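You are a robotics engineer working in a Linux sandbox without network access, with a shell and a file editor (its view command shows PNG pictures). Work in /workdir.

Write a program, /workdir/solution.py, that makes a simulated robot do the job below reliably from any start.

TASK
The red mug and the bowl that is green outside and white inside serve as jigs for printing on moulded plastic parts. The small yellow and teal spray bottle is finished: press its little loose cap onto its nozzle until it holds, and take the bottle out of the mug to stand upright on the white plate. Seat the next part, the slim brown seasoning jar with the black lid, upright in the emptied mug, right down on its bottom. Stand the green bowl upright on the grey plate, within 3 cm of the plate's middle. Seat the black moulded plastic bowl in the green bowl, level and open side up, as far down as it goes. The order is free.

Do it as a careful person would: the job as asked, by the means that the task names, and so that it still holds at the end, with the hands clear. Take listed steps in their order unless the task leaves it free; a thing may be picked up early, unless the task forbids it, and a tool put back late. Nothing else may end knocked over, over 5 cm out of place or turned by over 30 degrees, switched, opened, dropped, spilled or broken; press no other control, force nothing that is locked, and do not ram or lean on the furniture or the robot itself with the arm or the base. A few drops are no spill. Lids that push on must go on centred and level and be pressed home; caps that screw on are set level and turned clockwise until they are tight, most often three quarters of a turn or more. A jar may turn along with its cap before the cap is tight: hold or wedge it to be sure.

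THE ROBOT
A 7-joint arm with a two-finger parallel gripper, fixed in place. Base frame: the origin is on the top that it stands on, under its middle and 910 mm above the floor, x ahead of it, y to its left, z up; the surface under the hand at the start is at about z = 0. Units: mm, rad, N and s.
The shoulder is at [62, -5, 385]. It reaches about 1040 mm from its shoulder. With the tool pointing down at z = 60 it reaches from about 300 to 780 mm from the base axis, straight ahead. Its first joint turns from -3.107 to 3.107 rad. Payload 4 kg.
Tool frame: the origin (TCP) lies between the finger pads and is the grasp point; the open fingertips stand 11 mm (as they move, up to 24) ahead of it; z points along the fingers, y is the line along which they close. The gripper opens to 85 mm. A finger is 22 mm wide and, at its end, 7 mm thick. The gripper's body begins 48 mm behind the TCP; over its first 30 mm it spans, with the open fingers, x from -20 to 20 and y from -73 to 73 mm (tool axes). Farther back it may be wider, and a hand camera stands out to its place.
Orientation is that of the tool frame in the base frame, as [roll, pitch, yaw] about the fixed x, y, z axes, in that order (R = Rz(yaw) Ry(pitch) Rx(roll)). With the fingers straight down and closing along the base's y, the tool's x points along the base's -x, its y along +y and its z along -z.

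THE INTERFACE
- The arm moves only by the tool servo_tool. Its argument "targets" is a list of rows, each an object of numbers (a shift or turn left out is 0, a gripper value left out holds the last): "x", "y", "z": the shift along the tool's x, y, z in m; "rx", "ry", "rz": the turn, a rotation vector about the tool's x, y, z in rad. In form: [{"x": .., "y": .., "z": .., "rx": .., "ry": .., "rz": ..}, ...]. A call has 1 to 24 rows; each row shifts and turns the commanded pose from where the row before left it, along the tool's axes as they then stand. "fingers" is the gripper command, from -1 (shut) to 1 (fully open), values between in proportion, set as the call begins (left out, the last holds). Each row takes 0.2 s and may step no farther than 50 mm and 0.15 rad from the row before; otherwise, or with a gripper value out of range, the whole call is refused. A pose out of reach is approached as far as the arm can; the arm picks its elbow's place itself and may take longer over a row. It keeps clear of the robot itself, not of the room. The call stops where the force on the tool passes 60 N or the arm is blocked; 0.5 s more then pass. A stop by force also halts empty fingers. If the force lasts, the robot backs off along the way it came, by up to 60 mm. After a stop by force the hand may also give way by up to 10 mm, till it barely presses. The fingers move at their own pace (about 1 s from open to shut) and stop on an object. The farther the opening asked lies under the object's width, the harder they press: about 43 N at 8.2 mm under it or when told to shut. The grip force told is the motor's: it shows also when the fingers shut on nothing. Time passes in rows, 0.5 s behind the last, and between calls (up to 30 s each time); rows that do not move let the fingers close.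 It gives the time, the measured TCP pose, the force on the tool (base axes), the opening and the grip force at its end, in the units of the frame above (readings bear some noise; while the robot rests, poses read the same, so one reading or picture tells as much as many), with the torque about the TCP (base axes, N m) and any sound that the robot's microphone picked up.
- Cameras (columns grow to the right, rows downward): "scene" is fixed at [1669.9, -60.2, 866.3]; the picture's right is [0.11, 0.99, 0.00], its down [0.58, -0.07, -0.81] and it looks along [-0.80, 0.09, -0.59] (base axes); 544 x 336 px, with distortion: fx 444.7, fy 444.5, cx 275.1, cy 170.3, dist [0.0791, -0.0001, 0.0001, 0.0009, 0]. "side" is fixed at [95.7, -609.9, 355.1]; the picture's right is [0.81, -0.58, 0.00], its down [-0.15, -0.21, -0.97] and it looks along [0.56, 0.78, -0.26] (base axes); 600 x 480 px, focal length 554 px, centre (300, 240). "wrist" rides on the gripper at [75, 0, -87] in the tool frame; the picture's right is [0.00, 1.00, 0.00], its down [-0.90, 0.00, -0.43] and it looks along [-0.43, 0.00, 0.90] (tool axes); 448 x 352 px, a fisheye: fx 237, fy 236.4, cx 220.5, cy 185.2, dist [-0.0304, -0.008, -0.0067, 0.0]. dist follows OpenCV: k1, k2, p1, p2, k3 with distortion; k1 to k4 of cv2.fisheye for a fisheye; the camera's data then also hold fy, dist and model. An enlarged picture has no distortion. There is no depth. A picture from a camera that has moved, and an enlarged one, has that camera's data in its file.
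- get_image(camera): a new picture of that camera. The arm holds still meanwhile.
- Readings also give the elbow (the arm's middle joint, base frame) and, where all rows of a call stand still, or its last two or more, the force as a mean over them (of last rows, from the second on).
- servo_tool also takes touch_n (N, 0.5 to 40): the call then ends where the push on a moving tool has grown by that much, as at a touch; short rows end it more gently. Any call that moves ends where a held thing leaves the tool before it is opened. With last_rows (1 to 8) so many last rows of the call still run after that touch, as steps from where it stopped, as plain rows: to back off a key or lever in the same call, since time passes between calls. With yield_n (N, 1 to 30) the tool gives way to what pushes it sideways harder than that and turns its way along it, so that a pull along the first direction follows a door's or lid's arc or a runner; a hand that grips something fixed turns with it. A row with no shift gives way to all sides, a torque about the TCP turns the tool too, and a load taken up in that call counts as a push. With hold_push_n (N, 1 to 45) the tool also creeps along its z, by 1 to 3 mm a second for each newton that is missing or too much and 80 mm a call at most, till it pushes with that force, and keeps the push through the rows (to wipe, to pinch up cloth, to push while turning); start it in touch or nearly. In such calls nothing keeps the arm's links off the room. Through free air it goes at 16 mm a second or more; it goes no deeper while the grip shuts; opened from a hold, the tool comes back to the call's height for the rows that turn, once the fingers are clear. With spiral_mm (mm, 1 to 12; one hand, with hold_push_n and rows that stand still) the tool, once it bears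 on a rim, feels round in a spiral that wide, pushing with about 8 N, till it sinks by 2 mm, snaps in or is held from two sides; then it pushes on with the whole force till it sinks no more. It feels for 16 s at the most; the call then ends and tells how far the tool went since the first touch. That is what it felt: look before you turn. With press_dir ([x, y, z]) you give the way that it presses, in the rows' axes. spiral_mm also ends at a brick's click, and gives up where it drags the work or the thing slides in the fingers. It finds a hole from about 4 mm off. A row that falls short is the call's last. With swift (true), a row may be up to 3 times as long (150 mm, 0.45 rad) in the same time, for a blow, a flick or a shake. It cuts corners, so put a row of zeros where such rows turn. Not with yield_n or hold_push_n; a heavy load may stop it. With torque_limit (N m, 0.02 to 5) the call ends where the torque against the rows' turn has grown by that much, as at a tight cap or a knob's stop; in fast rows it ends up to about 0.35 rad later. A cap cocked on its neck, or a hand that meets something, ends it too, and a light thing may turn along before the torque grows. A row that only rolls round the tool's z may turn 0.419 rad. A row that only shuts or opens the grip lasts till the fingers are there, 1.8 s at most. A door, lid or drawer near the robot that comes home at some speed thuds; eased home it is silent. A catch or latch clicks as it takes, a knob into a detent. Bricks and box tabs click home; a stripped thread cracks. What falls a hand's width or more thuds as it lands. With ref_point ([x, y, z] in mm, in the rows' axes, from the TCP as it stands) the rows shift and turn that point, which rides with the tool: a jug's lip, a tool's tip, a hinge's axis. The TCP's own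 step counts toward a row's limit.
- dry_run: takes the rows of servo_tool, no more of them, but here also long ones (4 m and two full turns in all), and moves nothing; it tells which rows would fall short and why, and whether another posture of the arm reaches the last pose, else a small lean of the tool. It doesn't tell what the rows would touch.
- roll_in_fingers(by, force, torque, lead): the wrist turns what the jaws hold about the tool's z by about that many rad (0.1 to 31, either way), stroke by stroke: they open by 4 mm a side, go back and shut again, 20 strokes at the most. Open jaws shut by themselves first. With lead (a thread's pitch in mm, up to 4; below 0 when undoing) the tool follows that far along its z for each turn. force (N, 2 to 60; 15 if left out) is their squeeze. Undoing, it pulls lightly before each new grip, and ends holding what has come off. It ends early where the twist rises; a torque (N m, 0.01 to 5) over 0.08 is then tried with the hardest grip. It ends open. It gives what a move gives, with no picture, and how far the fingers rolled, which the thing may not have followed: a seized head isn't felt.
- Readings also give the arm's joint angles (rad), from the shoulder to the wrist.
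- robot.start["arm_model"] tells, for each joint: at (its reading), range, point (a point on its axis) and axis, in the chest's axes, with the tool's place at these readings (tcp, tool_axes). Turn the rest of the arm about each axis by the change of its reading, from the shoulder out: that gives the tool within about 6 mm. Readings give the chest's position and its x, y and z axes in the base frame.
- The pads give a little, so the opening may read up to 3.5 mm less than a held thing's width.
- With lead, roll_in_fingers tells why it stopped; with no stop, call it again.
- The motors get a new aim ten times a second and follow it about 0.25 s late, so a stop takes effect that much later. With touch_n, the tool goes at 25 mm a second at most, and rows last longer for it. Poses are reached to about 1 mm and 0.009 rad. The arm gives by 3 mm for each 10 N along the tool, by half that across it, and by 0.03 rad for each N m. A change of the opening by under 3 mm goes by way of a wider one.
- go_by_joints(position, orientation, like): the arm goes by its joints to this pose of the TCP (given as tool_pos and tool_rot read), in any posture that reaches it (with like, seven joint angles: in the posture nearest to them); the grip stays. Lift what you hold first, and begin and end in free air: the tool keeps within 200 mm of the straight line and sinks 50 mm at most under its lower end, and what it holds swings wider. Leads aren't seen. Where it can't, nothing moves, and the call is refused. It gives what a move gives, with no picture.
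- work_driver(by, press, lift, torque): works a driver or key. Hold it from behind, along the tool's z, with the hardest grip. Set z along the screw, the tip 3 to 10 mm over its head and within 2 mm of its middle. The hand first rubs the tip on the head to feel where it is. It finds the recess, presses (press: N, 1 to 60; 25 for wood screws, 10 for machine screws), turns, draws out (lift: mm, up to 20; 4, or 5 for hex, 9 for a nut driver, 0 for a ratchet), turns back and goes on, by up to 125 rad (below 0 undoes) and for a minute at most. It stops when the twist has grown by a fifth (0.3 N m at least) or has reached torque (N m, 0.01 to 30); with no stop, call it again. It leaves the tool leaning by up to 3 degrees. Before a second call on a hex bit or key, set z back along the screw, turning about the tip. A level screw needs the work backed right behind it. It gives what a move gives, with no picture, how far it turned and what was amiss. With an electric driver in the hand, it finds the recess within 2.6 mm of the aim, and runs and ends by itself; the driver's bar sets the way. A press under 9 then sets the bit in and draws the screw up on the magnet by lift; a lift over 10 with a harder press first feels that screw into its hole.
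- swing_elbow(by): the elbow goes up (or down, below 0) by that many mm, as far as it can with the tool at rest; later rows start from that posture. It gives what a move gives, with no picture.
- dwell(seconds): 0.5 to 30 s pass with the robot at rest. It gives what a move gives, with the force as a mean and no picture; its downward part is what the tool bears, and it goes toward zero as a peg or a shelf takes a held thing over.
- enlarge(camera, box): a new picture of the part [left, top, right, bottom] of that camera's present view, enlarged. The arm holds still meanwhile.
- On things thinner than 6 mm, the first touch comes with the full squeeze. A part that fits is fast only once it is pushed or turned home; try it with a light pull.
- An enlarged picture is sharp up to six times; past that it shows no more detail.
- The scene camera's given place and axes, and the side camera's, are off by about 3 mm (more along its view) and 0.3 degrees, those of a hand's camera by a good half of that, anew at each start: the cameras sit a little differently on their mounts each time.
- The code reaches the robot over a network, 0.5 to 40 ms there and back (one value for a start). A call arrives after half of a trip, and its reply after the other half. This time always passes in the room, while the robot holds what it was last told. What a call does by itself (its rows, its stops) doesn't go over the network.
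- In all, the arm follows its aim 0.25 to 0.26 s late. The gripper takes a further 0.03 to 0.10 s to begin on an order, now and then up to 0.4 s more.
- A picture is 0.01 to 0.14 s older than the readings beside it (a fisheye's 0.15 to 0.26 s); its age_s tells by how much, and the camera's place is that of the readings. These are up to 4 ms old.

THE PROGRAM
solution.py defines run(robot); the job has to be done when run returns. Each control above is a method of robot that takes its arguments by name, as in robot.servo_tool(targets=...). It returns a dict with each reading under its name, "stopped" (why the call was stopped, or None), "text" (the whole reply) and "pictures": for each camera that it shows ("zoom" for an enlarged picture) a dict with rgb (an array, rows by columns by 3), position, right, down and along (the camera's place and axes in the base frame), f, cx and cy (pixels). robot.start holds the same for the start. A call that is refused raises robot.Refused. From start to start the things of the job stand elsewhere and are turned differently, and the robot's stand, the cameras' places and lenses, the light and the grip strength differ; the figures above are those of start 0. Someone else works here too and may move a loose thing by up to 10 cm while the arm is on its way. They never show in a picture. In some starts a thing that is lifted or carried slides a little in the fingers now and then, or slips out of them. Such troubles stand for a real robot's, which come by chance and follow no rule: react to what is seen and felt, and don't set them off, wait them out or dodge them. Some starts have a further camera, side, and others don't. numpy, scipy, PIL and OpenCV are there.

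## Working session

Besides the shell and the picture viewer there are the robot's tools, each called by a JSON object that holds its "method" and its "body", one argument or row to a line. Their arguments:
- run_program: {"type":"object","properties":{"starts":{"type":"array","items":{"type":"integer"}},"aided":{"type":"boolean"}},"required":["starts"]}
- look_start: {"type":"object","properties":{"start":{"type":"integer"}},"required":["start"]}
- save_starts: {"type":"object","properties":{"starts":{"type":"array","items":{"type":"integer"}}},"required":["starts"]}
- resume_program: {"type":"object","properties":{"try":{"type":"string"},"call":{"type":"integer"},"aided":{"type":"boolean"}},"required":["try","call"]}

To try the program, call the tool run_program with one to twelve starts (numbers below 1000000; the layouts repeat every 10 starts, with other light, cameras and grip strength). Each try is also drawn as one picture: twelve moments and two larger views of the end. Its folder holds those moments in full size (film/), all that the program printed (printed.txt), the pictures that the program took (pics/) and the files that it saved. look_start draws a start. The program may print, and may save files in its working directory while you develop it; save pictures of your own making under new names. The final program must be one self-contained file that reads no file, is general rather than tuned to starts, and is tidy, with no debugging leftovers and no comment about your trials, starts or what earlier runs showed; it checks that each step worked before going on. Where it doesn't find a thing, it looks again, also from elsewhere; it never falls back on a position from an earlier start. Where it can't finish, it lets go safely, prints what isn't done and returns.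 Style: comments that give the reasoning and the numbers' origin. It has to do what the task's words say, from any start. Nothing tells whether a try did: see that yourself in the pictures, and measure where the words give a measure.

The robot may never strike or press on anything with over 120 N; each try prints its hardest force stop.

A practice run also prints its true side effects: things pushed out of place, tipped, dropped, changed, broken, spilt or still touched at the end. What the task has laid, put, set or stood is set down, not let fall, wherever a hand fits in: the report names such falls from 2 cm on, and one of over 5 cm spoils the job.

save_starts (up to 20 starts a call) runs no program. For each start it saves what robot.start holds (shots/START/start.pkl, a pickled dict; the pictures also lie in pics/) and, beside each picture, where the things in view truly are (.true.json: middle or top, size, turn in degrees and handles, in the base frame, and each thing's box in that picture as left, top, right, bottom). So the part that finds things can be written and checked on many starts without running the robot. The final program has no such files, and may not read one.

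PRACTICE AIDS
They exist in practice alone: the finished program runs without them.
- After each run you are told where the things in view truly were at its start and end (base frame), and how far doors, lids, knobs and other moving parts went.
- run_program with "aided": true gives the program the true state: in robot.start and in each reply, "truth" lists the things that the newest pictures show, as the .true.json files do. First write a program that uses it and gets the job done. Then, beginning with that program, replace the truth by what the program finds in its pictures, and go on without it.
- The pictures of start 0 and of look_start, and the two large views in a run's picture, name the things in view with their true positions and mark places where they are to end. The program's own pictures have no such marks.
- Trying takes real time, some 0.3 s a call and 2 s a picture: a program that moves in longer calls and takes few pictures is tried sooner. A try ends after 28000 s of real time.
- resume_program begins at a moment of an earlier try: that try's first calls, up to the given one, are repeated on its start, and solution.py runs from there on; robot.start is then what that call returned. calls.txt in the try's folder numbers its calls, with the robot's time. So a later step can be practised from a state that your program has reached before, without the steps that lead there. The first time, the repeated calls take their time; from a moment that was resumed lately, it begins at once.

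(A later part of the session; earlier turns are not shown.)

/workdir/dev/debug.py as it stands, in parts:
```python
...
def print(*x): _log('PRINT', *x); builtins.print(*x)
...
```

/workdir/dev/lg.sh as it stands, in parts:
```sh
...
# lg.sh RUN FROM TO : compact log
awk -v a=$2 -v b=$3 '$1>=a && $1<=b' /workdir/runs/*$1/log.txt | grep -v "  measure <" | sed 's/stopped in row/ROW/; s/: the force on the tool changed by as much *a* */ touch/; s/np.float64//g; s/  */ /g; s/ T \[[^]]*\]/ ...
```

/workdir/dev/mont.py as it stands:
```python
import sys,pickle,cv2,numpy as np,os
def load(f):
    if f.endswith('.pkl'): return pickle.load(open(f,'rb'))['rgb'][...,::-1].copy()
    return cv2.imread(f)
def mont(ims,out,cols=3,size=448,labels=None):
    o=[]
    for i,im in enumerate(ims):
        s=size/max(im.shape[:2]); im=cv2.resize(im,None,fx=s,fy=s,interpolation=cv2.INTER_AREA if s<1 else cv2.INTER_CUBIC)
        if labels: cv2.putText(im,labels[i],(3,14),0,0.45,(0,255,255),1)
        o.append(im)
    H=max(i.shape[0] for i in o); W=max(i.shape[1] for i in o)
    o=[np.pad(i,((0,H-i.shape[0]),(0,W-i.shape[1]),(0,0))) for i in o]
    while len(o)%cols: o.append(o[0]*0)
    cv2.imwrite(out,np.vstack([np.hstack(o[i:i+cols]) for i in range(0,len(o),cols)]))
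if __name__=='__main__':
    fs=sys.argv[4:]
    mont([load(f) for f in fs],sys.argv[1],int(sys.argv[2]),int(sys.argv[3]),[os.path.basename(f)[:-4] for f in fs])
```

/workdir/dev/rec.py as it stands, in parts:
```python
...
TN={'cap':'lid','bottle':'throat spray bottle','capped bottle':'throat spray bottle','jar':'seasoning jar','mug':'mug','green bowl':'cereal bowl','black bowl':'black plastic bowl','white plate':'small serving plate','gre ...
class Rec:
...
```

{"method": "run_program", "body": {
  "starts": [110,111,112,113,114,116,117,119],
  "aided": true
}}

```text
start 110: the program ran to its end; ended at 364 s after 296 calls; force stops 0; side effects: none; picture: runs/022_start110/film.png
truly, at the start (base frame, mm): throat spray bottle middle [680.0, -70.0, 83.0], turned 0.0 degrees; small serving plate middle [464.0, -74.0, 13.0], turned 4.0 degrees; seasoning jar middle [582.0, 88.0, 63.0], turned 87.0 degrees; mug middle [680.0, -88.0, 48.0], turned -90.0 degrees; cereal bowl middle [850.0, 150.0, 34.0], turned 0.0 degrees; side plate middle [840.0, -40.0, 10.0], turned 0.0 degrees; black plastic bowl middle [712.0, 257.0, 30.0], turned 0.0 degrees; seasoning jar flip lid middle [582.0, 88.0, 130.0], turned to -0.0 degrees (shut 0.0, open 150.0); bag of shredded cheese middle [494.0, 388.0, 54.0]; crumpled clear bag middle [628.0, 387.0, 41.0]; lid middle [670.0, 50.0, 16.0], turned 0.0 degrees; salt canister spout middle [880.0, 279.0, 137.0], turned to -0.0 degrees (shut 0.0, open 60.0); clear salad tub middle [310.0, 267.0, 43.0], turned 95.0 degrees; spinach leaf middle [340.0, 263.0, 8.0], turned 90.0 degrees
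truly, at the end (base frame, mm): throat spray bottle middle [464.0, -75.0, 82.0], turned 0.0 degrees; small serving plate middle [464.0, -74.0, 13.0], turned 4.0 degrees; seasoning jar middle [679.0, -71.0, 70.0], turned 68.0 degrees; mug middle [680.0, -88.0, 48.0], turned -90.0 degrees; cereal bowl middle [845.0, -40.0, 40.0], turned -41.0 degrees; side plate middle [840.0, -40.0, 10.0], turned 0.0 degrees; black plastic bowl middle [845.0, -40.0, 64.0], turned -38.0 degrees; lid middle [464.0, -75.0, 167.0], turned -120.0 degrees; seasoning jar flip lid middle [679.0, -71.0, 137.0], turned to -0.0 degrees (shut 0.0, open 150.0); spinach leaf middle [340.0, 263.0, 8.0], turned 90.0 degrees; clear salad tub middle [310.0, 267.0, 43.0], turned 95.0 degrees; spinach leaf middle [278.0, 196.0, 9.0], turned 21.0 degrees; bag of shredded cheese middle [494.0, 388.0, 54.0]; crumpled clear bag middle [628.0, 387.0, 41.0]
truly, parts that move: seasoning jar flip lid turns from 0 (shut) to 150 (open) degrees: -0 at the start, -0 to 0.1 on the way, -0 at the end; salt canister spout turns from 0 (shut) to 60 (open) degrees: -0 at the start, -0 to -0 on the way, -0 at the end; egg carton lid turns from 0 (shut) to 165 (open) degrees: 6.9 at the start, 6.9 to 6.9 on the way, 6.9 at the end
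Trouble: x
Trouble: x
Trouble: x

start 111: the program ran to its end; ended at 543 s after 432 calls; force stops 0; side effects: none; picture: runs/022_start111/film.png
truly, at the start (base frame, mm): throat spray bottle middle [680.0, -20.0, 83.0], turned 0.0 degrees; small serving plate middle [499.0, -11.0, 13.0], turned -99.0 degrees; seasoning jar middle [528.0, 200.0, 63.0], turned -132.0 degrees; mug middle [680.0, -38.0, 48.0], turned -90.0 degrees; cereal bowl middle [850.0, 200.0, 34.0], turned 0.0 degrees; side plate middle [840.0, 10.0, 10.0], turned 0.0 degrees; black plastic bowl middle [712.0, 307.0, 30.0], turned 0.0 degrees; clear salad tub middle [310.0, 317.0, 43.0], turned 95.0 degrees; spinach leaf middle [288.0, 398.0, 9.0], turned 160.0 degrees; spinach leaf middle [340.0, 313.0, 8.0], turned 90.0 degrees; short pepper oil bottle middle [319.0, 606.0, 126.0], turned 50.0 degrees; spinach leaf middle [278.0, 246.0, 9.0], turned 21.0 degrees; bag of shredded cheese middle [494.0, 438.0, 54.0]; seasoning jar flip lid middle [528.0, 200.0, 130.0], turned to -0.0 degrees (shut 0.0, open 150.0); tall pepper oil bottle middle [304.0, 686.0, 173.0], turned 50.0 degrees; wide herb oil bottle middle [439.0, 659.0, 129.0], turned 50.0 degrees
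truly, at the end (base frame, mm): throat spray bottle middle [499.0, -10.0, 82.0], turned -4.0 degrees; small serving plate middle [499.0, -11.0, 13.0], turned -99.0 degrees; seasoning jar middle [681.0, -22.0, 70.0], turned 114.0 degrees; mug middle [680.0, -38.0, 48.0], turned -90.0 degrees; cereal bowl middle [840.0, 14.0, 40.0], turned -95.0 degrees; side plate middle [842.0, 13.0, 10.0], turned 5.0 degrees; black plastic bowl middle [841.0, 14.0, 64.0], turned -13.0 degrees; lid middle [499.0, -10.0, 166.0], turned -81.0 degrees; seasoning jar flip lid middle [681.0, -22.0, 137.0], turned to -0.0 degrees (shut 0.0, open 150.0); spinach leaf middle [278.0, 246.0, 9.0], turned 21.0 degrees; spinach leaf middle [340.0, 313.0, 8.0], turned 90.0 degrees; clear salad tub middle [310.0, 317.0, 43.0], turned 95.0 degrees
truly, parts that move: seasoning jar flip lid turns from 0 (shut) to 150 (open) degrees: -0 at the start, -0 to -0 on the way, -0 at the end; salt canister spout turns from 0 (shut) to 60 (open) degrees: -0 at the start, -0 to -0 on the way, -0 at the end; egg carton lid turns from 0 (shut) to 165 (open) degrees: 6.9 at the start, 6.9 to 6.9 on the way, 6.9 at the end
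Trouble: x
Trouble: the thing left the fingers
Trouble: the green bowl has slipped too far in the fingers
Trouble: x
Trouble: the green bowl has slipped too far in the fingers
Trouble: x

start 112: the program ran to its end; ended at 679 s after 468 calls; force stops 0; side effects: none; picture: runs/022_start112/film.png
truly, at the start (base frame, mm): throat spray bottle middle [730.0, -20.0, 83.0], turned 0.0 degrees; small serving plate middle [335.0, -17.0, 13.0], turned -172.0 degrees; seasoning jar middle [604.0, 231.0, 63.0], turned -104.0 degrees; mug middle [730.0, -38.0, 48.0], turned -90.0 degrees; cereal bowl middle [900.0, 200.0, 34.0], turned 0.0 degrees; side plate middle [890.0, 10.0, 10.0], turned 0.0 degrees; black plastic bowl middle [762.0, 307.0, 30.0], turned 0.0 degrees; seasoning jar flip lid middle [604.0, 231.0, 130.0], turned to -0.0 degrees (shut 0.0, open 150.0)
truly, at the end (base frame, mm): throat spray bottle middle [337.0, -17.0, 82.0], turned 2.0 degrees; small serving plate middle [335.0, -17.0, 13.0], turned -172.0 degrees; seasoning jar middle [732.0, -21.0, 70.0], turned -124.0 degrees; mug middle [730.0, -38.0, 48.0], turned -90.0 degrees; cereal bowl middle [895.0, 16.0, 40.0], turned -51.0 degrees; side plate middle [890.0, 10.0, 10.0], turned 0.0 degrees; black plastic bowl middle [896.0, 15.0, 64.0], turned -105.0 degrees; lid middle [337.0, -17.0, 166.0], turned -76.0 degrees; seasoning jar flip lid middle [732.0, -21.0, 137.0], turned to 0.0 degrees (shut 0.0, open 150.0); spinach leaf middle [328.0, 246.0, 9.0], turned 21.0 degrees
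truly, parts that move: seasoning jar flip lid turns from 0 (shut) to 150 (open) degrees: -0 at the start, -0 to -0 on the way, 0 at the end; salt canister spout turns from 0 (shut) to 60 (open) degrees: -0 at the start, -0 to -0 on the way, -0 at the end; egg carton lid turns from 0 (shut) to 165 (open) degrees: 6.9 at the start, 6.9 to 6.9 on the way, 6.9 at the end
Trouble: x
Trouble: x
Trouble: the green bowl has slipped too far in the fingers
Trouble: the thing left the fingers
Trouble: x
Trouble: x

start 113: the program ran to its end; ended at 401 s after 321 calls; force stops 0; side effects: none; picture: runs/022_start113/film.png
truly, at the start (base frame, mm): throat spray bottle middle [680.0, -70.0, 83.0], turned 0.0 degrees; small serving plate middle [475.0, -20.0, 13.0], turned -91.0 degrees; seasoning jar middle [542.0, 189.0, 63.0], turned -143.0 degrees; mug middle [680.0, -88.0, 48.0], turned -90.0 degrees; cereal bowl middle [850.0, 150.0, 34.0], turned 0.0 degrees; side plate middle [849.0, -79.0, 10.0], turned 90.0 degrees; black plastic bowl middle [712.0, 257.0, 30.0], turned 0.0 degrees; seasoning jar flip lid middle [542.0, 189.0, 130.0], turned to -0.0 degrees (shut 0.0, open 150.0); lid middle [670.0, 50.0, 16.0], turned 0.0 degrees; bag of shredded cheese middle [494.0, 388.0, 54.0]; spinach leaf middle [340.0, 263.0, 8.0], turned 90.0 degrees; clear salad tub middle [310.0, 267.0, 43.0], turned 95.0 degrees; spinach leaf middle [278.0, 196.0, 9.0], turned 21.0 degrees; crumpled clear bag middle [628.0, 387.0, 41.0]; salt canister spout middle [880.0, 279.0, 137.0], turned to -0.0 degrees (shut 0.0, open 60.0)
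truly, at the end (base frame, mm): throat spray bottle middle [475.0, -18.0, 82.0], turned 10.0 degrees; small serving plate middle [475.0, -20.0, 13.0], turned -91.0 degrees; seasoning jar middle [679.0, -71.0, 70.0], turned 97.0 degrees; mug middle [680.0, -88.0, 48.0], turned -90.0 degrees; cereal bowl middle [848.0, -79.0, 40.0], turned -70.0 degrees; side plate middle [850.0, -79.0, 10.0], turned 91.0 degrees; black plastic bowl middle [848.0, -79.0, 64.0], turned -97.0 degrees; lid middle [475.0, -18.0, 166.0], turned -82.0 degrees; seasoning jar flip lid middle [679.0, -71.0, 137.0], turned to -0.0 degrees (shut 0.0, open 150.0); spinach leaf middle [340.0, 263.0, 8.0], turned 90.0 degrees; clear salad tub middle [310.0, 267.0, 43.0], turned 95.0 degrees; bag of shredded cheese middle [494.0, 388.0, 54.0]; spinach leaf middle [278.0, 196.0, 9.0], turned 21.0 degrees; crumpled clear bag middle [628.0, 387.0, 41.0]
truly, parts that move: seasoning jar flip lid turns from 0 (shut) to 150 (open) degrees: -0 at the start, -0 to -0 on the way, -0 at the end; salt canister spout turns from 0 (shut) to 60 (open) degrees: -0 at the start, -0 to -0 on the way, -0 at the end; egg carton lid turns from 0 (shut) to 165 (open) degrees: 6.9 at the start, 6.9 to 6.9 on the way, 6.9 at the end
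Trouble: x
Trouble: x
Trouble: x

start 114: the program ran to its end; ended at 501 s after 392 calls; force stops 0; side effects: none; picture: runs/022_start114/film.png
truly, at the start (base frame, mm): throat spray bottle middle [630.0, -20.0, 83.0], turned 0.0 degrees; small serving plate middle [452.0, -18.0, 13.0], turned -180.0 degrees; seasoning jar middle [500.0, 175.0, 63.0], turned -167.0 degrees; mug middle [630.0, -38.0, 48.0], turned -90.0 degrees; cereal bowl middle [800.0, 200.0, 34.0], turned 0.0 degrees; side plate middle [790.0, 10.0, 10.0], turned 0.0 degrees; black plastic bowl middle [662.0, 307.0, 30.0], turned 0.0 degrees; seasoning jar flip lid middle [500.0, 175.0, 130.0], turned to -0.0 degrees (shut 0.0, open 150.0); crumpled clear bag middle [578.0, 437.0, 41.0]; salt canister spout middle [830.0, 329.0, 137.0], turned to -0.0 degrees (shut 0.0, open 60.0); bag of shredded cheese middle [444.0, 438.0, 54.0]; lid middle [620.0, 100.0, 16.0], turned 0.0 degrees; egg middle [718.0, 410.0, 33.0], turned 1.0 degrees; salt canister middle [830.0, 350.0, 69.0], turned 0.0 degrees; egg middle [712.0, 478.0, 35.0], turned 1.0 degrees; spinach leaf middle [290.0, 313.0, 8.0], turned 90.0 degrees
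truly, at the end (base frame, mm): throat spray bottle middle [452.0, -20.0, 82.0], turned 0.0 degrees; small serving plate middle [452.0, -18.0, 13.0], turned -180.0 degrees; seasoning jar middle [630.0, -19.0, 70.0], turned 81.0 degrees; mug middle [630.0, -38.0, 48.0], turned -90.0 degrees; cereal bowl middle [796.0, 13.0, 40.0], turned -51.0 degrees; side plate middle [790.0, 10.0, 10.0], turned 0.0 degrees; black plastic bowl middle [796.0, 13.0, 64.0], turned -72.0 degrees; lid middle [452.0, -20.0, 166.0], turned -77.0 degrees; seasoning jar flip lid middle [631.0, -19.0, 137.0], turned to 0.0 degrees (shut 0.0, open 150.0); salt canister spout middle [830.0, 329.0, 137.0], turned to -0.0 degrees (shut 0.0, open 60.0)
truly, parts that move: seasoning jar flip lid turns from 0 (shut) to 150 (open) degrees: -0 at the start, -0 to -0 on the way, 0 at the end; salt canister spout turns from 0 (shut) to 60 (open) degrees: -0 at the start, -0 to -0 on the way, -0 at the end; egg carton lid turns from 0 (shut) to 165 (open) degrees: 6.9 at the start, 6.9 to 6.9 on the way, 6.9 at the end
Trouble: x
Trouble: x
Trouble: the green bowl has slipped too far in the fingers
Trouble: x
Trouble: x

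start 116: the program ran to its end; ended at 636 s after 477 calls; force stops 0; side effects: none; picture: runs/022_start116/film.png
truly, at the start (base frame, mm): throat spray bottle middle [730.0, -20.0, 83.0], turned 0.0 degrees; small serving plate middle [361.0, 8.0, 13.0], turned -170.0 degrees; seasoning jar middle [542.0, 266.0, 63.0], turned -110.0 degrees; mug middle [730.0, -38.0, 48.0], turned -90.0 degrees; cereal bowl middle [900.0, 200.0, 34.0], turned 0.0 degrees; side plate middle [890.0, 10.0, 10.0], turned 0.0 degrees; black plastic bowl middle [716.0, 263.0, 30.0], turned 89.0 degrees; seasoning jar flip lid middle [542.0, 266.0, 130.0], turned to -0.0 degrees (shut 0.0, open 150.0); lid middle [720.0, 100.0, 16.0], turned 0.0 degrees
truly, at the end (base frame, mm): throat spray bottle middle [360.0, 9.0, 82.0], turned 5.0 degrees; small serving plate middle [361.0, 8.0, 13.0], turned -170.0 degrees; seasoning jar middle [730.0, -18.0, 70.0], turned -140.0 degrees; mug middle [730.0, -38.0, 48.0], turned -90.0 degrees; cereal bowl middle [885.0, 16.0, 40.0], turned 53.0 degrees; side plate middle [890.0, 10.0, 10.0], turned 0.0 degrees; black plastic bowl middle [886.0, 16.0, 64.0], turned 24.0 degrees; lid middle [360.0, 9.0, 166.0], turned -75.0 degrees; seasoning jar flip lid middle [729.0, -18.0, 137.0], turned to -0.0 degrees (shut 0.0, open 150.0); spinach leaf middle [328.0, 246.0, 9.0], turned 21.0 degrees; clear salad tub middle [360.0, 317.0, 43.0], turned 95.0 degrees; spinach leaf middle [390.0, 313.0, 8.0], turned 90.0 degrees
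truly, parts that move: seasoning jar flip lid turns from 0 (shut) to 150 (open) degrees: -0 at the start, -0 to 0.1 on the way, -0 at the end; salt canister spout turns from 0 (shut) to 60 (open) degrees: -0 at the start, -0 to -0 on the way, -0 at the end; egg carton lid turns from 0 (shut) to 165 (open) degrees: 6.9 at the start, 6.9 to 6.9 on the way, 6.9 at the end
Trouble: x
Trouble: the thing left the fingers
Trouble: the thing left the fingers
Trouble: the arm fell short
Trouble: the green bowl has slipped too far in the fingers
Trouble: the green bowl has slipped too far in the fingers
Trouble: x

start 117: the program ran to its end; ended at 498 s after 392 calls; force stops 0; side effects: none; picture: runs/022_start117/film.png
truly, at the start (base frame, mm): throat spray bottle middle [680.0, -20.0, 83.0], turned 0.0 degrees; small serving plate middle [442.0, 39.0, 13.0], turned 92.0 degrees; seasoning jar middle [536.0, 235.0, 63.0], turned -150.0 degrees; mug middle [680.0, -38.0, 48.0], turned -90.0 degrees; cereal bowl middle [850.0, 200.0, 34.0], turned 0.0 degrees; side plate middle [840.0, 10.0, 10.0], turned 0.0 degrees; black plastic bowl middle [712.0, 307.0, 30.0], turned 0.0 degrees; clear salad tub middle [310.0, 317.0, 43.0], turned 95.0 degrees; spinach leaf middle [288.0, 398.0, 9.0], turned 160.0 degrees; short pepper oil bottle middle [319.0, 606.0, 126.0], turned 50.0 degrees; spinach leaf middle [340.0, 313.0, 8.0], turned 90.0 degrees; seasoning jar flip lid middle [536.0, 235.0, 130.0], turned to -0.0 degrees (shut 0.0, open 150.0); spinach leaf middle [278.0, 246.0, 9.0], turned 21.0 degrees; bag of shredded cheese middle [494.0, 438.0, 54.0]; tall pepper oil bottle middle [304.0, 686.0, 173.0], turned 50.0 degrees; wide herb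 oil bottle middle [439.0, 659.0, 129.0], turned 50.0 degrees
truly, at the end (base frame, mm): throat spray bottle middle [442.0, 40.0, 82.0], turned 16.0 degrees; small serving plate middle [442.0, 39.0, 13.0], turned 92.0 degrees; seasoning jar middle [684.0, -19.0, 70.0], turned -83.0 degrees; mug middle [680.0, -38.0, 48.0], turned -90.0 degrees; cereal bowl middle [847.0, 9.0, 40.0], turned -55.0 degrees; side plate middle [840.0, 10.0, 10.0], turned 0.0 degrees; black plastic bowl middle [848.0, 9.0, 64.0], turned -44.0 degrees; lid middle [442.0, 39.0, 167.0], turned -64.0 degrees; seasoning jar flip lid middle [684.0, -19.0, 137.0], turned to -0.0 degrees (shut 0.0, open 150.0); spinach leaf middle [278.0, 246.0, 9.0], turned 21.0 degrees; spinach leaf middle [340.0, 313.0, 8.0], turned 90.0 degrees; clear salad tub middle [310.0, 317.0, 43.0], turned 95.0 degrees
truly, parts that move: seasoning jar flip lid turns from 0 (shut) to 150 (open) degrees: -0 at the start, -0 to -0 on the way, -0 at the end; salt canister spout turns from 0 (shut) to 60 (open) degrees: -0 at the start, -0 to -0 on the way, -0 at the end; egg carton lid turns from 0 (shut) to 165 (open) degrees: 6.9 at the start, 6.9 to 6.9 on the way, 6.9 at the end
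Trouble: x
Trouble: x
Trouble: the green bowl has slipped too far in the fingers
Trouble: x
Trouble: x

start 119: the program ran to its end; ended at 483 s after 378 calls; force stops 0; side effects: none; picture: runs/022_start119/film.png
truly, at the start (base frame, mm): throat spray bottle middle [730.0, -20.0, 83.0], turned 0.0 degrees; small serving plate middle [494.0, 1.0, 13.0], turned -177.0 degrees; seasoning jar middle [544.0, 177.0, 63.0], turned 126.0 degrees; mug middle [730.0, -38.0, 48.0], turned -90.0 degrees; cereal bowl middle [900.0, 200.0, 34.0], turned 0.0 degrees; side plate middle [890.0, 10.0, 10.0], turned 0.0 degrees; black plastic bowl middle [719.0, 253.0, 30.0], turned 4.0 degrees; seasoning jar flip lid middle [544.0, 177.0, 130.0], turned to -0.0 degrees (shut 0.0, open 150.0); clear salad tub middle [360.0, 317.0, 43.0], turned 95.0 degrees; spinach leaf middle [390.0, 313.0, 8.0], turned 90.0 degrees; spinach leaf middle [328.0, 246.0, 9.0], turned 21.0 degrees; bag of shredded cheese middle [544.0, 438.0, 54.0]; spinach leaf middle [338.0, 398.0, 9.0], turned 160.0 degrees
truly, at the end (base frame, mm): throat spray bottle middle [493.0, 1.0, 82.0], turned 0.0 degrees; small serving plate middle [494.0, 1.0, 13.0], turned -177.0 degrees; seasoning jar middle [734.0, -18.0, 70.0], turned 105.0 degrees; mug middle [730.0, -38.0, 48.0], turned -90.0 degrees; cereal bowl middle [890.0, 5.0, 40.0], turned -136.0 degrees; side plate middle [889.0, 5.0, 10.0], turned -1.0 degrees; black plastic bowl middle [891.0, 5.0, 64.0], turned -34.0 degrees; lid middle [493.0, 1.0, 167.0], turned -79.0 degrees; seasoning jar flip lid middle [734.0, -18.0, 137.0], turned to -0.0 degrees (shut 0.0, open 150.0); spinach leaf middle [328.0, 246.0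, 9.0], turned 21.0 degrees; clear salad tub middle [360.0, 317.0, 43.0], turned 95.0 degrees; spinach leaf middle [390.0, 313.0, 8.0], turned 90.0 degrees
truly, parts that move: seasoning jar flip lid turns from 0 (shut) to 150 (open) degrees: -0 at the start, -0 to 0.1 on the way, -0 at the end; salt canister spout turns from 0 (shut) to 60 (open) degrees: -0 at the start, -0 to -0 on the way, -0 at the end
Trouble: x
Trouble: the green bowl has slipped too far in the fingers
Trouble: x
Trouble: the thing left the fingers
Trouble: the thing left the fingers
Trouble: x
```

```bash
cd /workdir; for s in 110 117 119 111; do echo "== $s"; awk '/FAULT loose/{p=1} /transfer .capped/{p=0} p' runs/022_start$s/log.txt | awk '/approach -> True/{q=1} q' | grep "servo\|dwell\|measure <capped" | sed 's/  */ /g; s/np.float64//g; s/ T \[[^]]*\]//; s/stopped in row.*much/STOP/; s/<.*> -> </</' | cut -c1-140; done; cd dev; python3 - <<'E'
from rec import *
for d in sorted(glob.glob('/workdir/runs/022*')):
    R=Rec(d); z=[]
    for r in R.r:
        t=r[2].get('truth') or []
        t={x['name']:x for x in (t.get('things',t) if isinstance(t,dict) else t) if x['centre'][1]<480}
        if 'lid' in t and TN['bottle'] in t and r[0]=='get_image':
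            a=(int(t['lid']['centre'][2]),int(t[TN['bottle']]['centre'][2]))
            if a[0]>150 and (not z or z[-1]!=a): z.append(a)
    print(d[-3:],z)
E
```

```text
== 110
 63 . servo 1 {'fingers': -1.0} [680.2 -70.2 182.5] F [0.1, 0.8, 0.0] w 24.4 
 64 . servo 21 {'touch_n': 20} [681.9 -70.9 182.7] F [0.2, 0.1, 0.0] w 24.4 STOP 
 65 . servo 1 [678.8 -70.7 193.4] F [-0.6, -0.6, -2.5] w 24.4 
 66 . dwell 0 {'seconds': 1.0} [679.2 -70.7 193.6] F [0.8, -0.1, -2.9] w 24.4 
 67 . servo 17 {'touch_n': 4} [678.4 -69.7 182.9] F [-0.4, -0.2, -1.8] w 24.4 STOP 
 68 . servo 1 {'fingers': -0.24} [678.5 -69.7 183.1] F [-0.4, -0.4, -0.5] w 32.2 
 69 . servo 1 {'fingers': 0.18} [678.5 -69.7 183. ] F [-1.5, 0.1, 0.6] w 50.0 
 70 . servo 2 [676.9 -69.8 242.4] F [-0.1, 0.1, 0.6] w 50.0 
 73 measure <capped bottle [677. -70.2 7. ] tilt 0.0 sc 0.85 ERR [ 1. -1.2 0. ] ttilt 0>
== 117
 57 . servo 1 {'fingers': -1.0} [681.6 -21.3 183.4] F [0.4, 0.3, 1.0] w 24.0 
 58 . servo 21 {'touch_n': 20} [682.7 -20.9 183.5] F [0.1, 0.4, 0.7] w 24.0 STOP 
 59 . servo 1 [680.6 -21.3 195.1] F [-0.1, 0.2, -2.3] w 24.0 
 60 . dwell 0 {'seconds': 1.0} [680.6 -21.1 195.4] F [0.7, 0.0, -2.0] w 24.0 
 61 . servo 17 {'touch_n': 4} [680.8 -21.3 183.5] F [0.3, 1.4, -1.4] w 24.0 STOP 
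 62 . servo 1 {'fingers': -0.25} [680.2 -21.9 182.4] F [-0.4, -0.2, -0.7] w 31.9 
 63 . servo 1 {'fingers': 0.18} [680.4 -21.7 182.4] F [0.5, -0.2, 0.3] w 50.2 
 64 . servo 2 [681.1 -20.7 242.6] F [0.0, -0.4, -0.4] w 50.2 
 67 measure <capped bottle [678.6 -22.4 7. ] tilt 0.0 sc 0.87 ERR [ 1.6 -0.4 0. ] ttilt 0>
== 119
 63 . servo 1 {'fingers': -1.0} [726.5 -19.6 183.5] F [-0.4, -0.2, -0.3] w 23.9 
 64 . servo 21 {'touch_n': 20} [728.5 -19.2 183.7] F [-0.4, 0.7, 0.0] w 23.9 STOP 
 65 . servo 1 [725.4 -19.4 194.9] F [0.0, -1.4, -2.4] w 23.9 
 66 . servo 1 [726. -20. 196.1] F [-0.5, -0.2, -0.7] w 23.9 
 67 . dwell 0 {'seconds': 1.0} [725.9 -20. 196. ] F [-0.5, 0.8, -2.1] w 23.9 
 68 . servo 17 {'touch_n': 4} [727.1 -20.1 183.8] F [-0.1, 0.8, -1.8] w 23.9 STOP 
 69 . servo 1 {'fingers': -0.25} [726.2 -19.2 183.7] F [0.8, -0.2, -1.4] w 32.1 
 70 . servo 1 {'fingers': 0.18} [726.2 -19.2 183.7] F [-0.9, -0.6, -0.1] w 49.9 
 71 . servo 2 [724.6 -18.8 244.3] F [0.8, 0.0, -0.7] w 49.9 
 74 measure <capped bottle [726.3 -20.2 7. ] tilt 0.0 sc 0.88 ERR [-2.7 0.8 0. ] ttilt 0>
== 111
 66 . servo 1 {'fingers': -1.0} [677.7 -20.4 183. ] F [0.0, -0.2, 0.2] w 23.8 
 67 . servo 21 {'touch_n': 20} [678.4 -20.8 181.8] F [0.2, 0.8, 0.9] w 23.8 STOP ['heard: snap']
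 68 . servo 1 [676.6 -20.7 194.2] F [-1.0, 0.2, -1.7] w 23.8 
 69 . dwell 0 {'seconds': 1.0} [676.8 -20.6 194.7] F [0.6, 0.8, -1.3] w 23.8 
 70 . servo 17 {'touch_n': 4} [677.1 -20.6 182. ] F [-0.7, 0.2, -1.2] w 23.5 STOP 
 71 . servo 1 {'fingers': -0.26} [677.3 -20.6 182.1] F [0.1, 0.2, 0.8] w 32.0 
 72 . servo 1 {'fingers': 0.18} [677.3 -20.6 182.1] F [0.3, -0.7, -0.6] w 50.0 
 73 . servo 2 [676.7 -19.9 242.5] F [-0.2, 0.2, -0.9] w 50.0 
 76 measure <capped bottle [677.4 -20.7 7. ] tilt 0.0 sc 0.86 ERR [-1.6 -0.7 0. ] ttilt 0>
110 [(209, 83), (168, 83), (280, 195), (202, 117), (167, 82)]
111 [(209, 83), (168, 83), (167, 83), (279, 196), (201, 118), (166, 82)]
112 [(211, 83), (168, 83), (167, 83), (275, 192), (202, 118), (166, 82)]
113 [(208, 83), (168, 83), (167, 83), (278, 195), (202, 118), (166, 82)]
114 [(208, 83), (168, 83), (167, 83), (279, 195), (205, 122), (166, 82)]
116 [(212, 83), (168, 83), (167, 83), (280, 196), (201, 118), (166, 82)]
117 [(211, 83), (168, 83), (280, 196), (203, 118), (167, 82)]
119 [(209, 83), (168, 83), (279, 195), (199, 115), (167, 82)]
```

```bash
cd /workdir; for s in 111 112 114 116 117 119; do echo "== $s"; grep -B7 "measure_held RAISES" runs/022_start$s/log.txt | grep "servo\|SLID\|RAISES\|measure_held" | sed 's/  */ /g; s/np.float64//g; s/ F \[.* w/ w/; s/Trouble.*//; s/inhand.*//' | cut -c1-120 ; done
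```

```text
== 111
213 measure_held -> <green bowl [754.9 -88.3 172. ] tilt 0.4 sc 0.00 ERR [-0.8 -0.3 1. ] ttilt 1> hs 0.94 
214 . servo 1 [696.4 -40. 244.6] w 8.9 
215 . servo 4 [780. 60.5 242.9] w 8.9 
216 !!! SLID cereal bowl [ 0.9 60. 57.7] -> [ 0.4 57.7 61.4] tilt 1 at [841.0, 11.0, 70.0]
216 . servo 4 [783.5 58.4 109.3] w 3.4 
218 measure_held RAISES 
296 . servo 1 [702.6 -42.9 244.1] w 11.1 
298 measure_held -> <green bowl [759. -91.8 175.1] tilt 0.7 sc 0.00 ERR [-1.6 -0.5 1.1] ttilt 1> hs 0.94 
299 !!! SLID cereal bowl [-1.1 61.5 56.4] -> [-1.6 57.6 62.2] tilt 1 at [840.0, 13.0, 203.0]
299 . servo 4 [782.3 60.4 243.2] w 3.7 
300 . servo 4 [783.8 61.6 104.4] w 3.7 
302 measure_held RAISES 
== 112
218 measure_held -> <green bowl [890.8 198.3 124.7] tilt 3.8 sc 0.00 ERR [0. 0.4 0.6] ttilt 4> hs 0.91 
219 . servo 2 [821.4 184.6 246.3] w 10.1 
220 !!! SLID cereal bowl [ 0.5 61.7 55.8] -> [ 0.1 56.9 64. ] tilt 1 at [807.0, -83.0, 202.0]
220 . servo 8 [750.5 -35.2 245.2] w 3.8 
221 !!! SLID cereal bowl [ 0.1 56.9 64. ] -> [-0.2 52. 73.7] tilt 6 at [806.0, -86.0, 190.0]
221 . servo 1 [751. -38.7 243.6] w 4.5 
223 measure_held RAISES 
== 114
218 . servo 1 [661.3 163. 65.2] w 35.7 
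219 . servo 1 [661.3 161. 66.5] w 35.7 
220 . servo 1 [661.5 162.5 65.4] w 35.7 
221 . servo 1 {'fingers': -1.0} [662.6 162.5 67.2] w 10.2 
222 . servo 4 [662.8 163.6 195.9] w 3.4 
224 measure_held RAISES 
== 116
266 . servo 4 [711.4 150.8 209.1] w 9.5 
268 measure_held -> <green bowl [772.7 173.5 132.8] tilt 12.0 sc 0.00 ERR [-0.4 0.5 1.1] ttilt 11> hs 0.88 
269 . servo 2 [709. 152. 258.] w 9.5 
270 . servo 9 [752.5 -44.4 256. ] w 9.5 
271 !!! SLID cereal bowl [ 0.1 61. 55.9] -> [-0.6 57.9 59.9] tilt 1 at [806.0, -89.0, 203.0]
271 . servo 1 [749.5 -41.3 241.3] w 3.4 
273 measure_held RAISES 
304 . servo 4 [704.5 153. 208. ] w 9.9 
306 measure_held -> <green bowl [765.8 176.2 134.1] tilt 11.8 sc 0.00 ERR [-0.7 -0. 1.3] ttilt 11> hs 0.88 
307 . servo 2 [706.4 153.8 256.8] w 9.9 
308 !!! SLID cereal bowl [ 0.9 60.8 55.4] -> [-0.4 57.8 63.7] tilt 1 at [807.0, -88.0, 214.0]
308 . servo 9 [749.6 -39.9 256.3] w 3.6 
309 . servo 1 [750.5 -43.5 243.4] w 3.6 
311 measure_held RAISES 
== 117
212 . servo 4 [773.6 189.1 197.8] w 10.3 
214 measure_held -> <green bowl [843.4 203.6 127.1] tilt 3.6 sc 0.00 ERR [-0.5 2.6 1. ] ttilt 4> hs 0.89 
215 . servo 2 [771.6 189.5 244. ] w 10.3 
216 !!! SLID cereal bowl [-0.7 61.7 54.4] -> [-0.9 58.1 61.6] tilt 1 at [758.0, -91.0, 206.0]
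216 . servo 8 [701.2 -42.4 245.7] w 3.8 
217 . servo 1 [702.2 -43.9 240.5] w 3.8 
219 measure_held RAISES 
== 119
152 . servo 1 [820.7 168.1 103. ] w 36.3 
153 . servo 8 {'touch_n': 6} [830.8 172.1 66.3] w 36.3 
156 . servo 1 [829.6 171.6 66.1] w 36.3 
157 . servo 1 {'fingers': -1.0} [829.9 172.3 67.1] w 12.1 
158 . servo 4 [831.3 171.3 196.3] w 4.8 
160 measure_held RAISES 
```

```bash
cd /workdir; for s in 110 117 119 111; do echo "== $s $(grep -c snap runs/022_start$s/log.txt)"; grep -B3 -A0 "FAULT loose" runs/022_start$s/log.txt | sed 's/  */ /g; s/ T \[[^]]*\]//; s/stopped in row.*much/STOP/' | cut -c1-140; done; cd dev; python3 - <<'E'
from rec import *
for s,n in ((110,64),(117,58),(111,67)):
    R=Rec('022_start%d'%s); print(s,R.r[n][2]['text'][-420:].replace('\n',' | '))
E
cd ..; for d in runs/013* runs/020* runs/021*; do echo -n "$(grep snap $d/log.txt | grep -o "touch_n': [0-9]*" | cut -d' ' -f2 | tr '\n' ',')/$(grep -o "'cap', (array(\[[^]]*\]" $d/log.txt | grep -o '[0-9]*\.\]') "; done
```

```text
== 110 1
 38 . servo 1 [681.9 -70. 197. ] F [0.3, 0.6, -0.5] w 23.8 
 39 . servo 21 {'touch_n': 3} [681.3 -69.8 184.7] F [-0.5, 0.2, 0.9] w 23.8 STOP 
 39 feel_onto_nozzle -> True
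 39 PRINT FAULT loose cap
== 117 1
 31 . servo 1 [682.3 -20.3 195.6] F [0.4, 0.0, 0.5] w 23.7 
 32 . servo 21 {'touch_n': 3} [682.3 -20.5 184.2] F [0.5, -0.4, 1.1] w 23.7 STOP 
 32 feel_onto_nozzle -> True
 32 PRINT FAULT loose cap
== 119 1
 37 . servo 1 [726.5 -19.7 197.5] F [0.5, 0.1, -0.6] w 24.1 
 38 . servo 21 {'touch_n': 3} [727.4 -19.9 185. ] F [-0.3, -0.2, 0.8] w 24.1 STOP 
 38 feel_onto_nozzle -> True
 38 PRINT FAULT loose cap
== 111 1
 41 . servo 1 [678.7 -20.2 196.7] F [-0.6, 0.4, 0.0] w 23.8 
 42 . servo 21 {'touch_n': 3} [679.5 -20.3 184.7] F [-0.2, 0.5, 1.5] w 23.8 STOP 
 42 feel_onto_nozzle -> True
 42 PRINT FAULT loose cap
110 asp_force: 37.2 | joint angles: [-0.117, 0.949, -0.002, 1.073, -0.002, 1.115, -0.051] | elbow: [398.6, -44.7, 628.8] | joints allow a turn about the tool's z of: [3.491, -3.491] | chest position: [0.2, -0.1, 384.9] | chest axes: [[1.0, 0.0, 0.0], [0.0, 1.0, 0.0], [0.0, 0.0, 1.0]] | stopped in row 15: the force on the tool changed by as much as was asked; the commanded pose now lies on the row's line, as far along as the tool got
117  | grasp_force: 33.9 | joint angles: [-0.054, 0.948, -0.047, 1.079, 0.049, 1.119, 0.007] | elbow: [402.8, -24.9, 629.8] | joints allow a turn about the tool's z of: [3.491, -3.491] | chest position: [0.2, 0.0, 384.8] | chest axes: [[1.0, 0.0, 0.0], [0.0, 1.0, 0.0], [0.0, 0.0, 1.0]] | stopped in row 16: the force on the tool changed by as much as was asked; the commanded pose now lies on the row's line, as far along as the tool got
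111 ce: 38.8 | joint angles: [-0.056, 0.941, -0.047, 1.1, 0.042, 1.107, 0.003] | elbow: [399.8, -23.3, 634.8] | joints allow a turn about the tool's z of: [3.491, -3.491] | chest position: [0.0, 0.1, 384.7] | chest axes: [[1.0, 0.0, 0.0], [0.0, 1.0, 0.0], [0.0, 0.0, 1.0]] | heard: snap | stopped in row 16: the force on the tool changed by as much as was asked; the commanded pose now lies on the row's line, as far along as the tool got
20,/166.] 20,/166.] 20,/166.] 20,/166.] 20,/166.] 20,/166.] 20,/166.] 20,/166.] 20,/166.] 20,/166.] 20,/166.] 20,/166.] 20,/166.] 20,/166.] 20,/166.] 20,/166.] 20,/166.] 20,/166.] 20,/166.] 20,/166.] 20,/166.] 20,/166.] 20,/166.] 20,/166.] /167.] 20,/166.] 20,/166.] 20,/166.] 20,/166.] /167.] 
```

```bash
cd /workdir; for s in 110 117 119; do grep -B2 -A1 snap runs/022_start$s/log.txt | sed 's/  */ /g; s/ T \[[^]]*\]//; s/stopped in row.*much/STOP/' | cut -c1-140; echo; done; cd dev; python3 - <<'E'
from rec import *
R=Rec('022_start110'); print([ (n,l) for n,r in enumerate(R.r) for l in r[2].get('text','').split('\n') if l.startswith('heard')], [k for k in R.r[62][2]])
R=Rec('022_start111'); print({k:v for k,v in R.r[67][2].items() if 'hear' in k or 'sound' in k}, [k for k in R.r[67][2]])
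E
```

```text
 39 PRINT Trouble: x
 39 take_stock
 40 . servo 1 {'fingers': -0.25} [681.3 -69.7 184.5] F [-0.6, 1.3, -0.3] w 32.0 ['heard: snap']
 41 . servo 1 {'fingers': 0.18} [681.3 -69.7 184.5] F [0.8, -0.4, 0.3] w 49.9 

 32 PRINT Trouble: x
 32 take_stock
 33 . servo 1 {'fingers': -0.25} [682.2 -20.5 184. ] F [0.7, -0.7, 0.5] w 32.1 ['heard: snap']
 34 . servo 1 {'fingers': 0.18} [682.2 -20.5 183.9] F [0.0, -0.1, 0.1] w 49.9 

 38 PRINT Trouble: x
 38 take_stock
 39 . servo 1 {'fingers': -0.24} [726.7 -19.2 185. ] F [0.1, -0.1, 0.4] w 31.8 ['heard: snap']
 40 . servo 1 {'fingers': 0.18} [726.7 -19.2 185. ] F [-0.3, 0.3, -1.6] w 49.9 

[(40, 'heard: snap')] ['stopped', 'text', 't', 'tool_pos', 'tool_rot', 'ft_force', 'torque', 'gripper_width', 'grasp_force', 'joint angles', 'elbow', "joints allow a turn about the tool's z of", 'chest position', 'chest axes', 'truth', 'pictures']
{'heard': 'snap'} ['stopped', 'text', 't', 'tool_pos', 'tool_rot', 'ft_force', 'torque', 'gripper_width', 'grasp_force', 'joint angles', 'elbow', "joints allow a turn about the tool's z of", 'chest position', 'chest axes', 'heard', 'stopped in row 16', 'truth', 'pictures']
```

```bash
cd /workdir; cat dev/build.sh; wc -l dev/vision.py dev/job.py
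```

```text
#!/bin/sh
cd /workdir/dev
if [ "$1" = debug ]; then cat vision.py job.py debug.py > ../solution.py; else cat vision.py job.py > ../solution.py; fi
cat vision.py job.py > prog.py
python3 -m py_compile ../solution.py
  420 dev/vision.py
  801 dev/job.py
 1221 total
```

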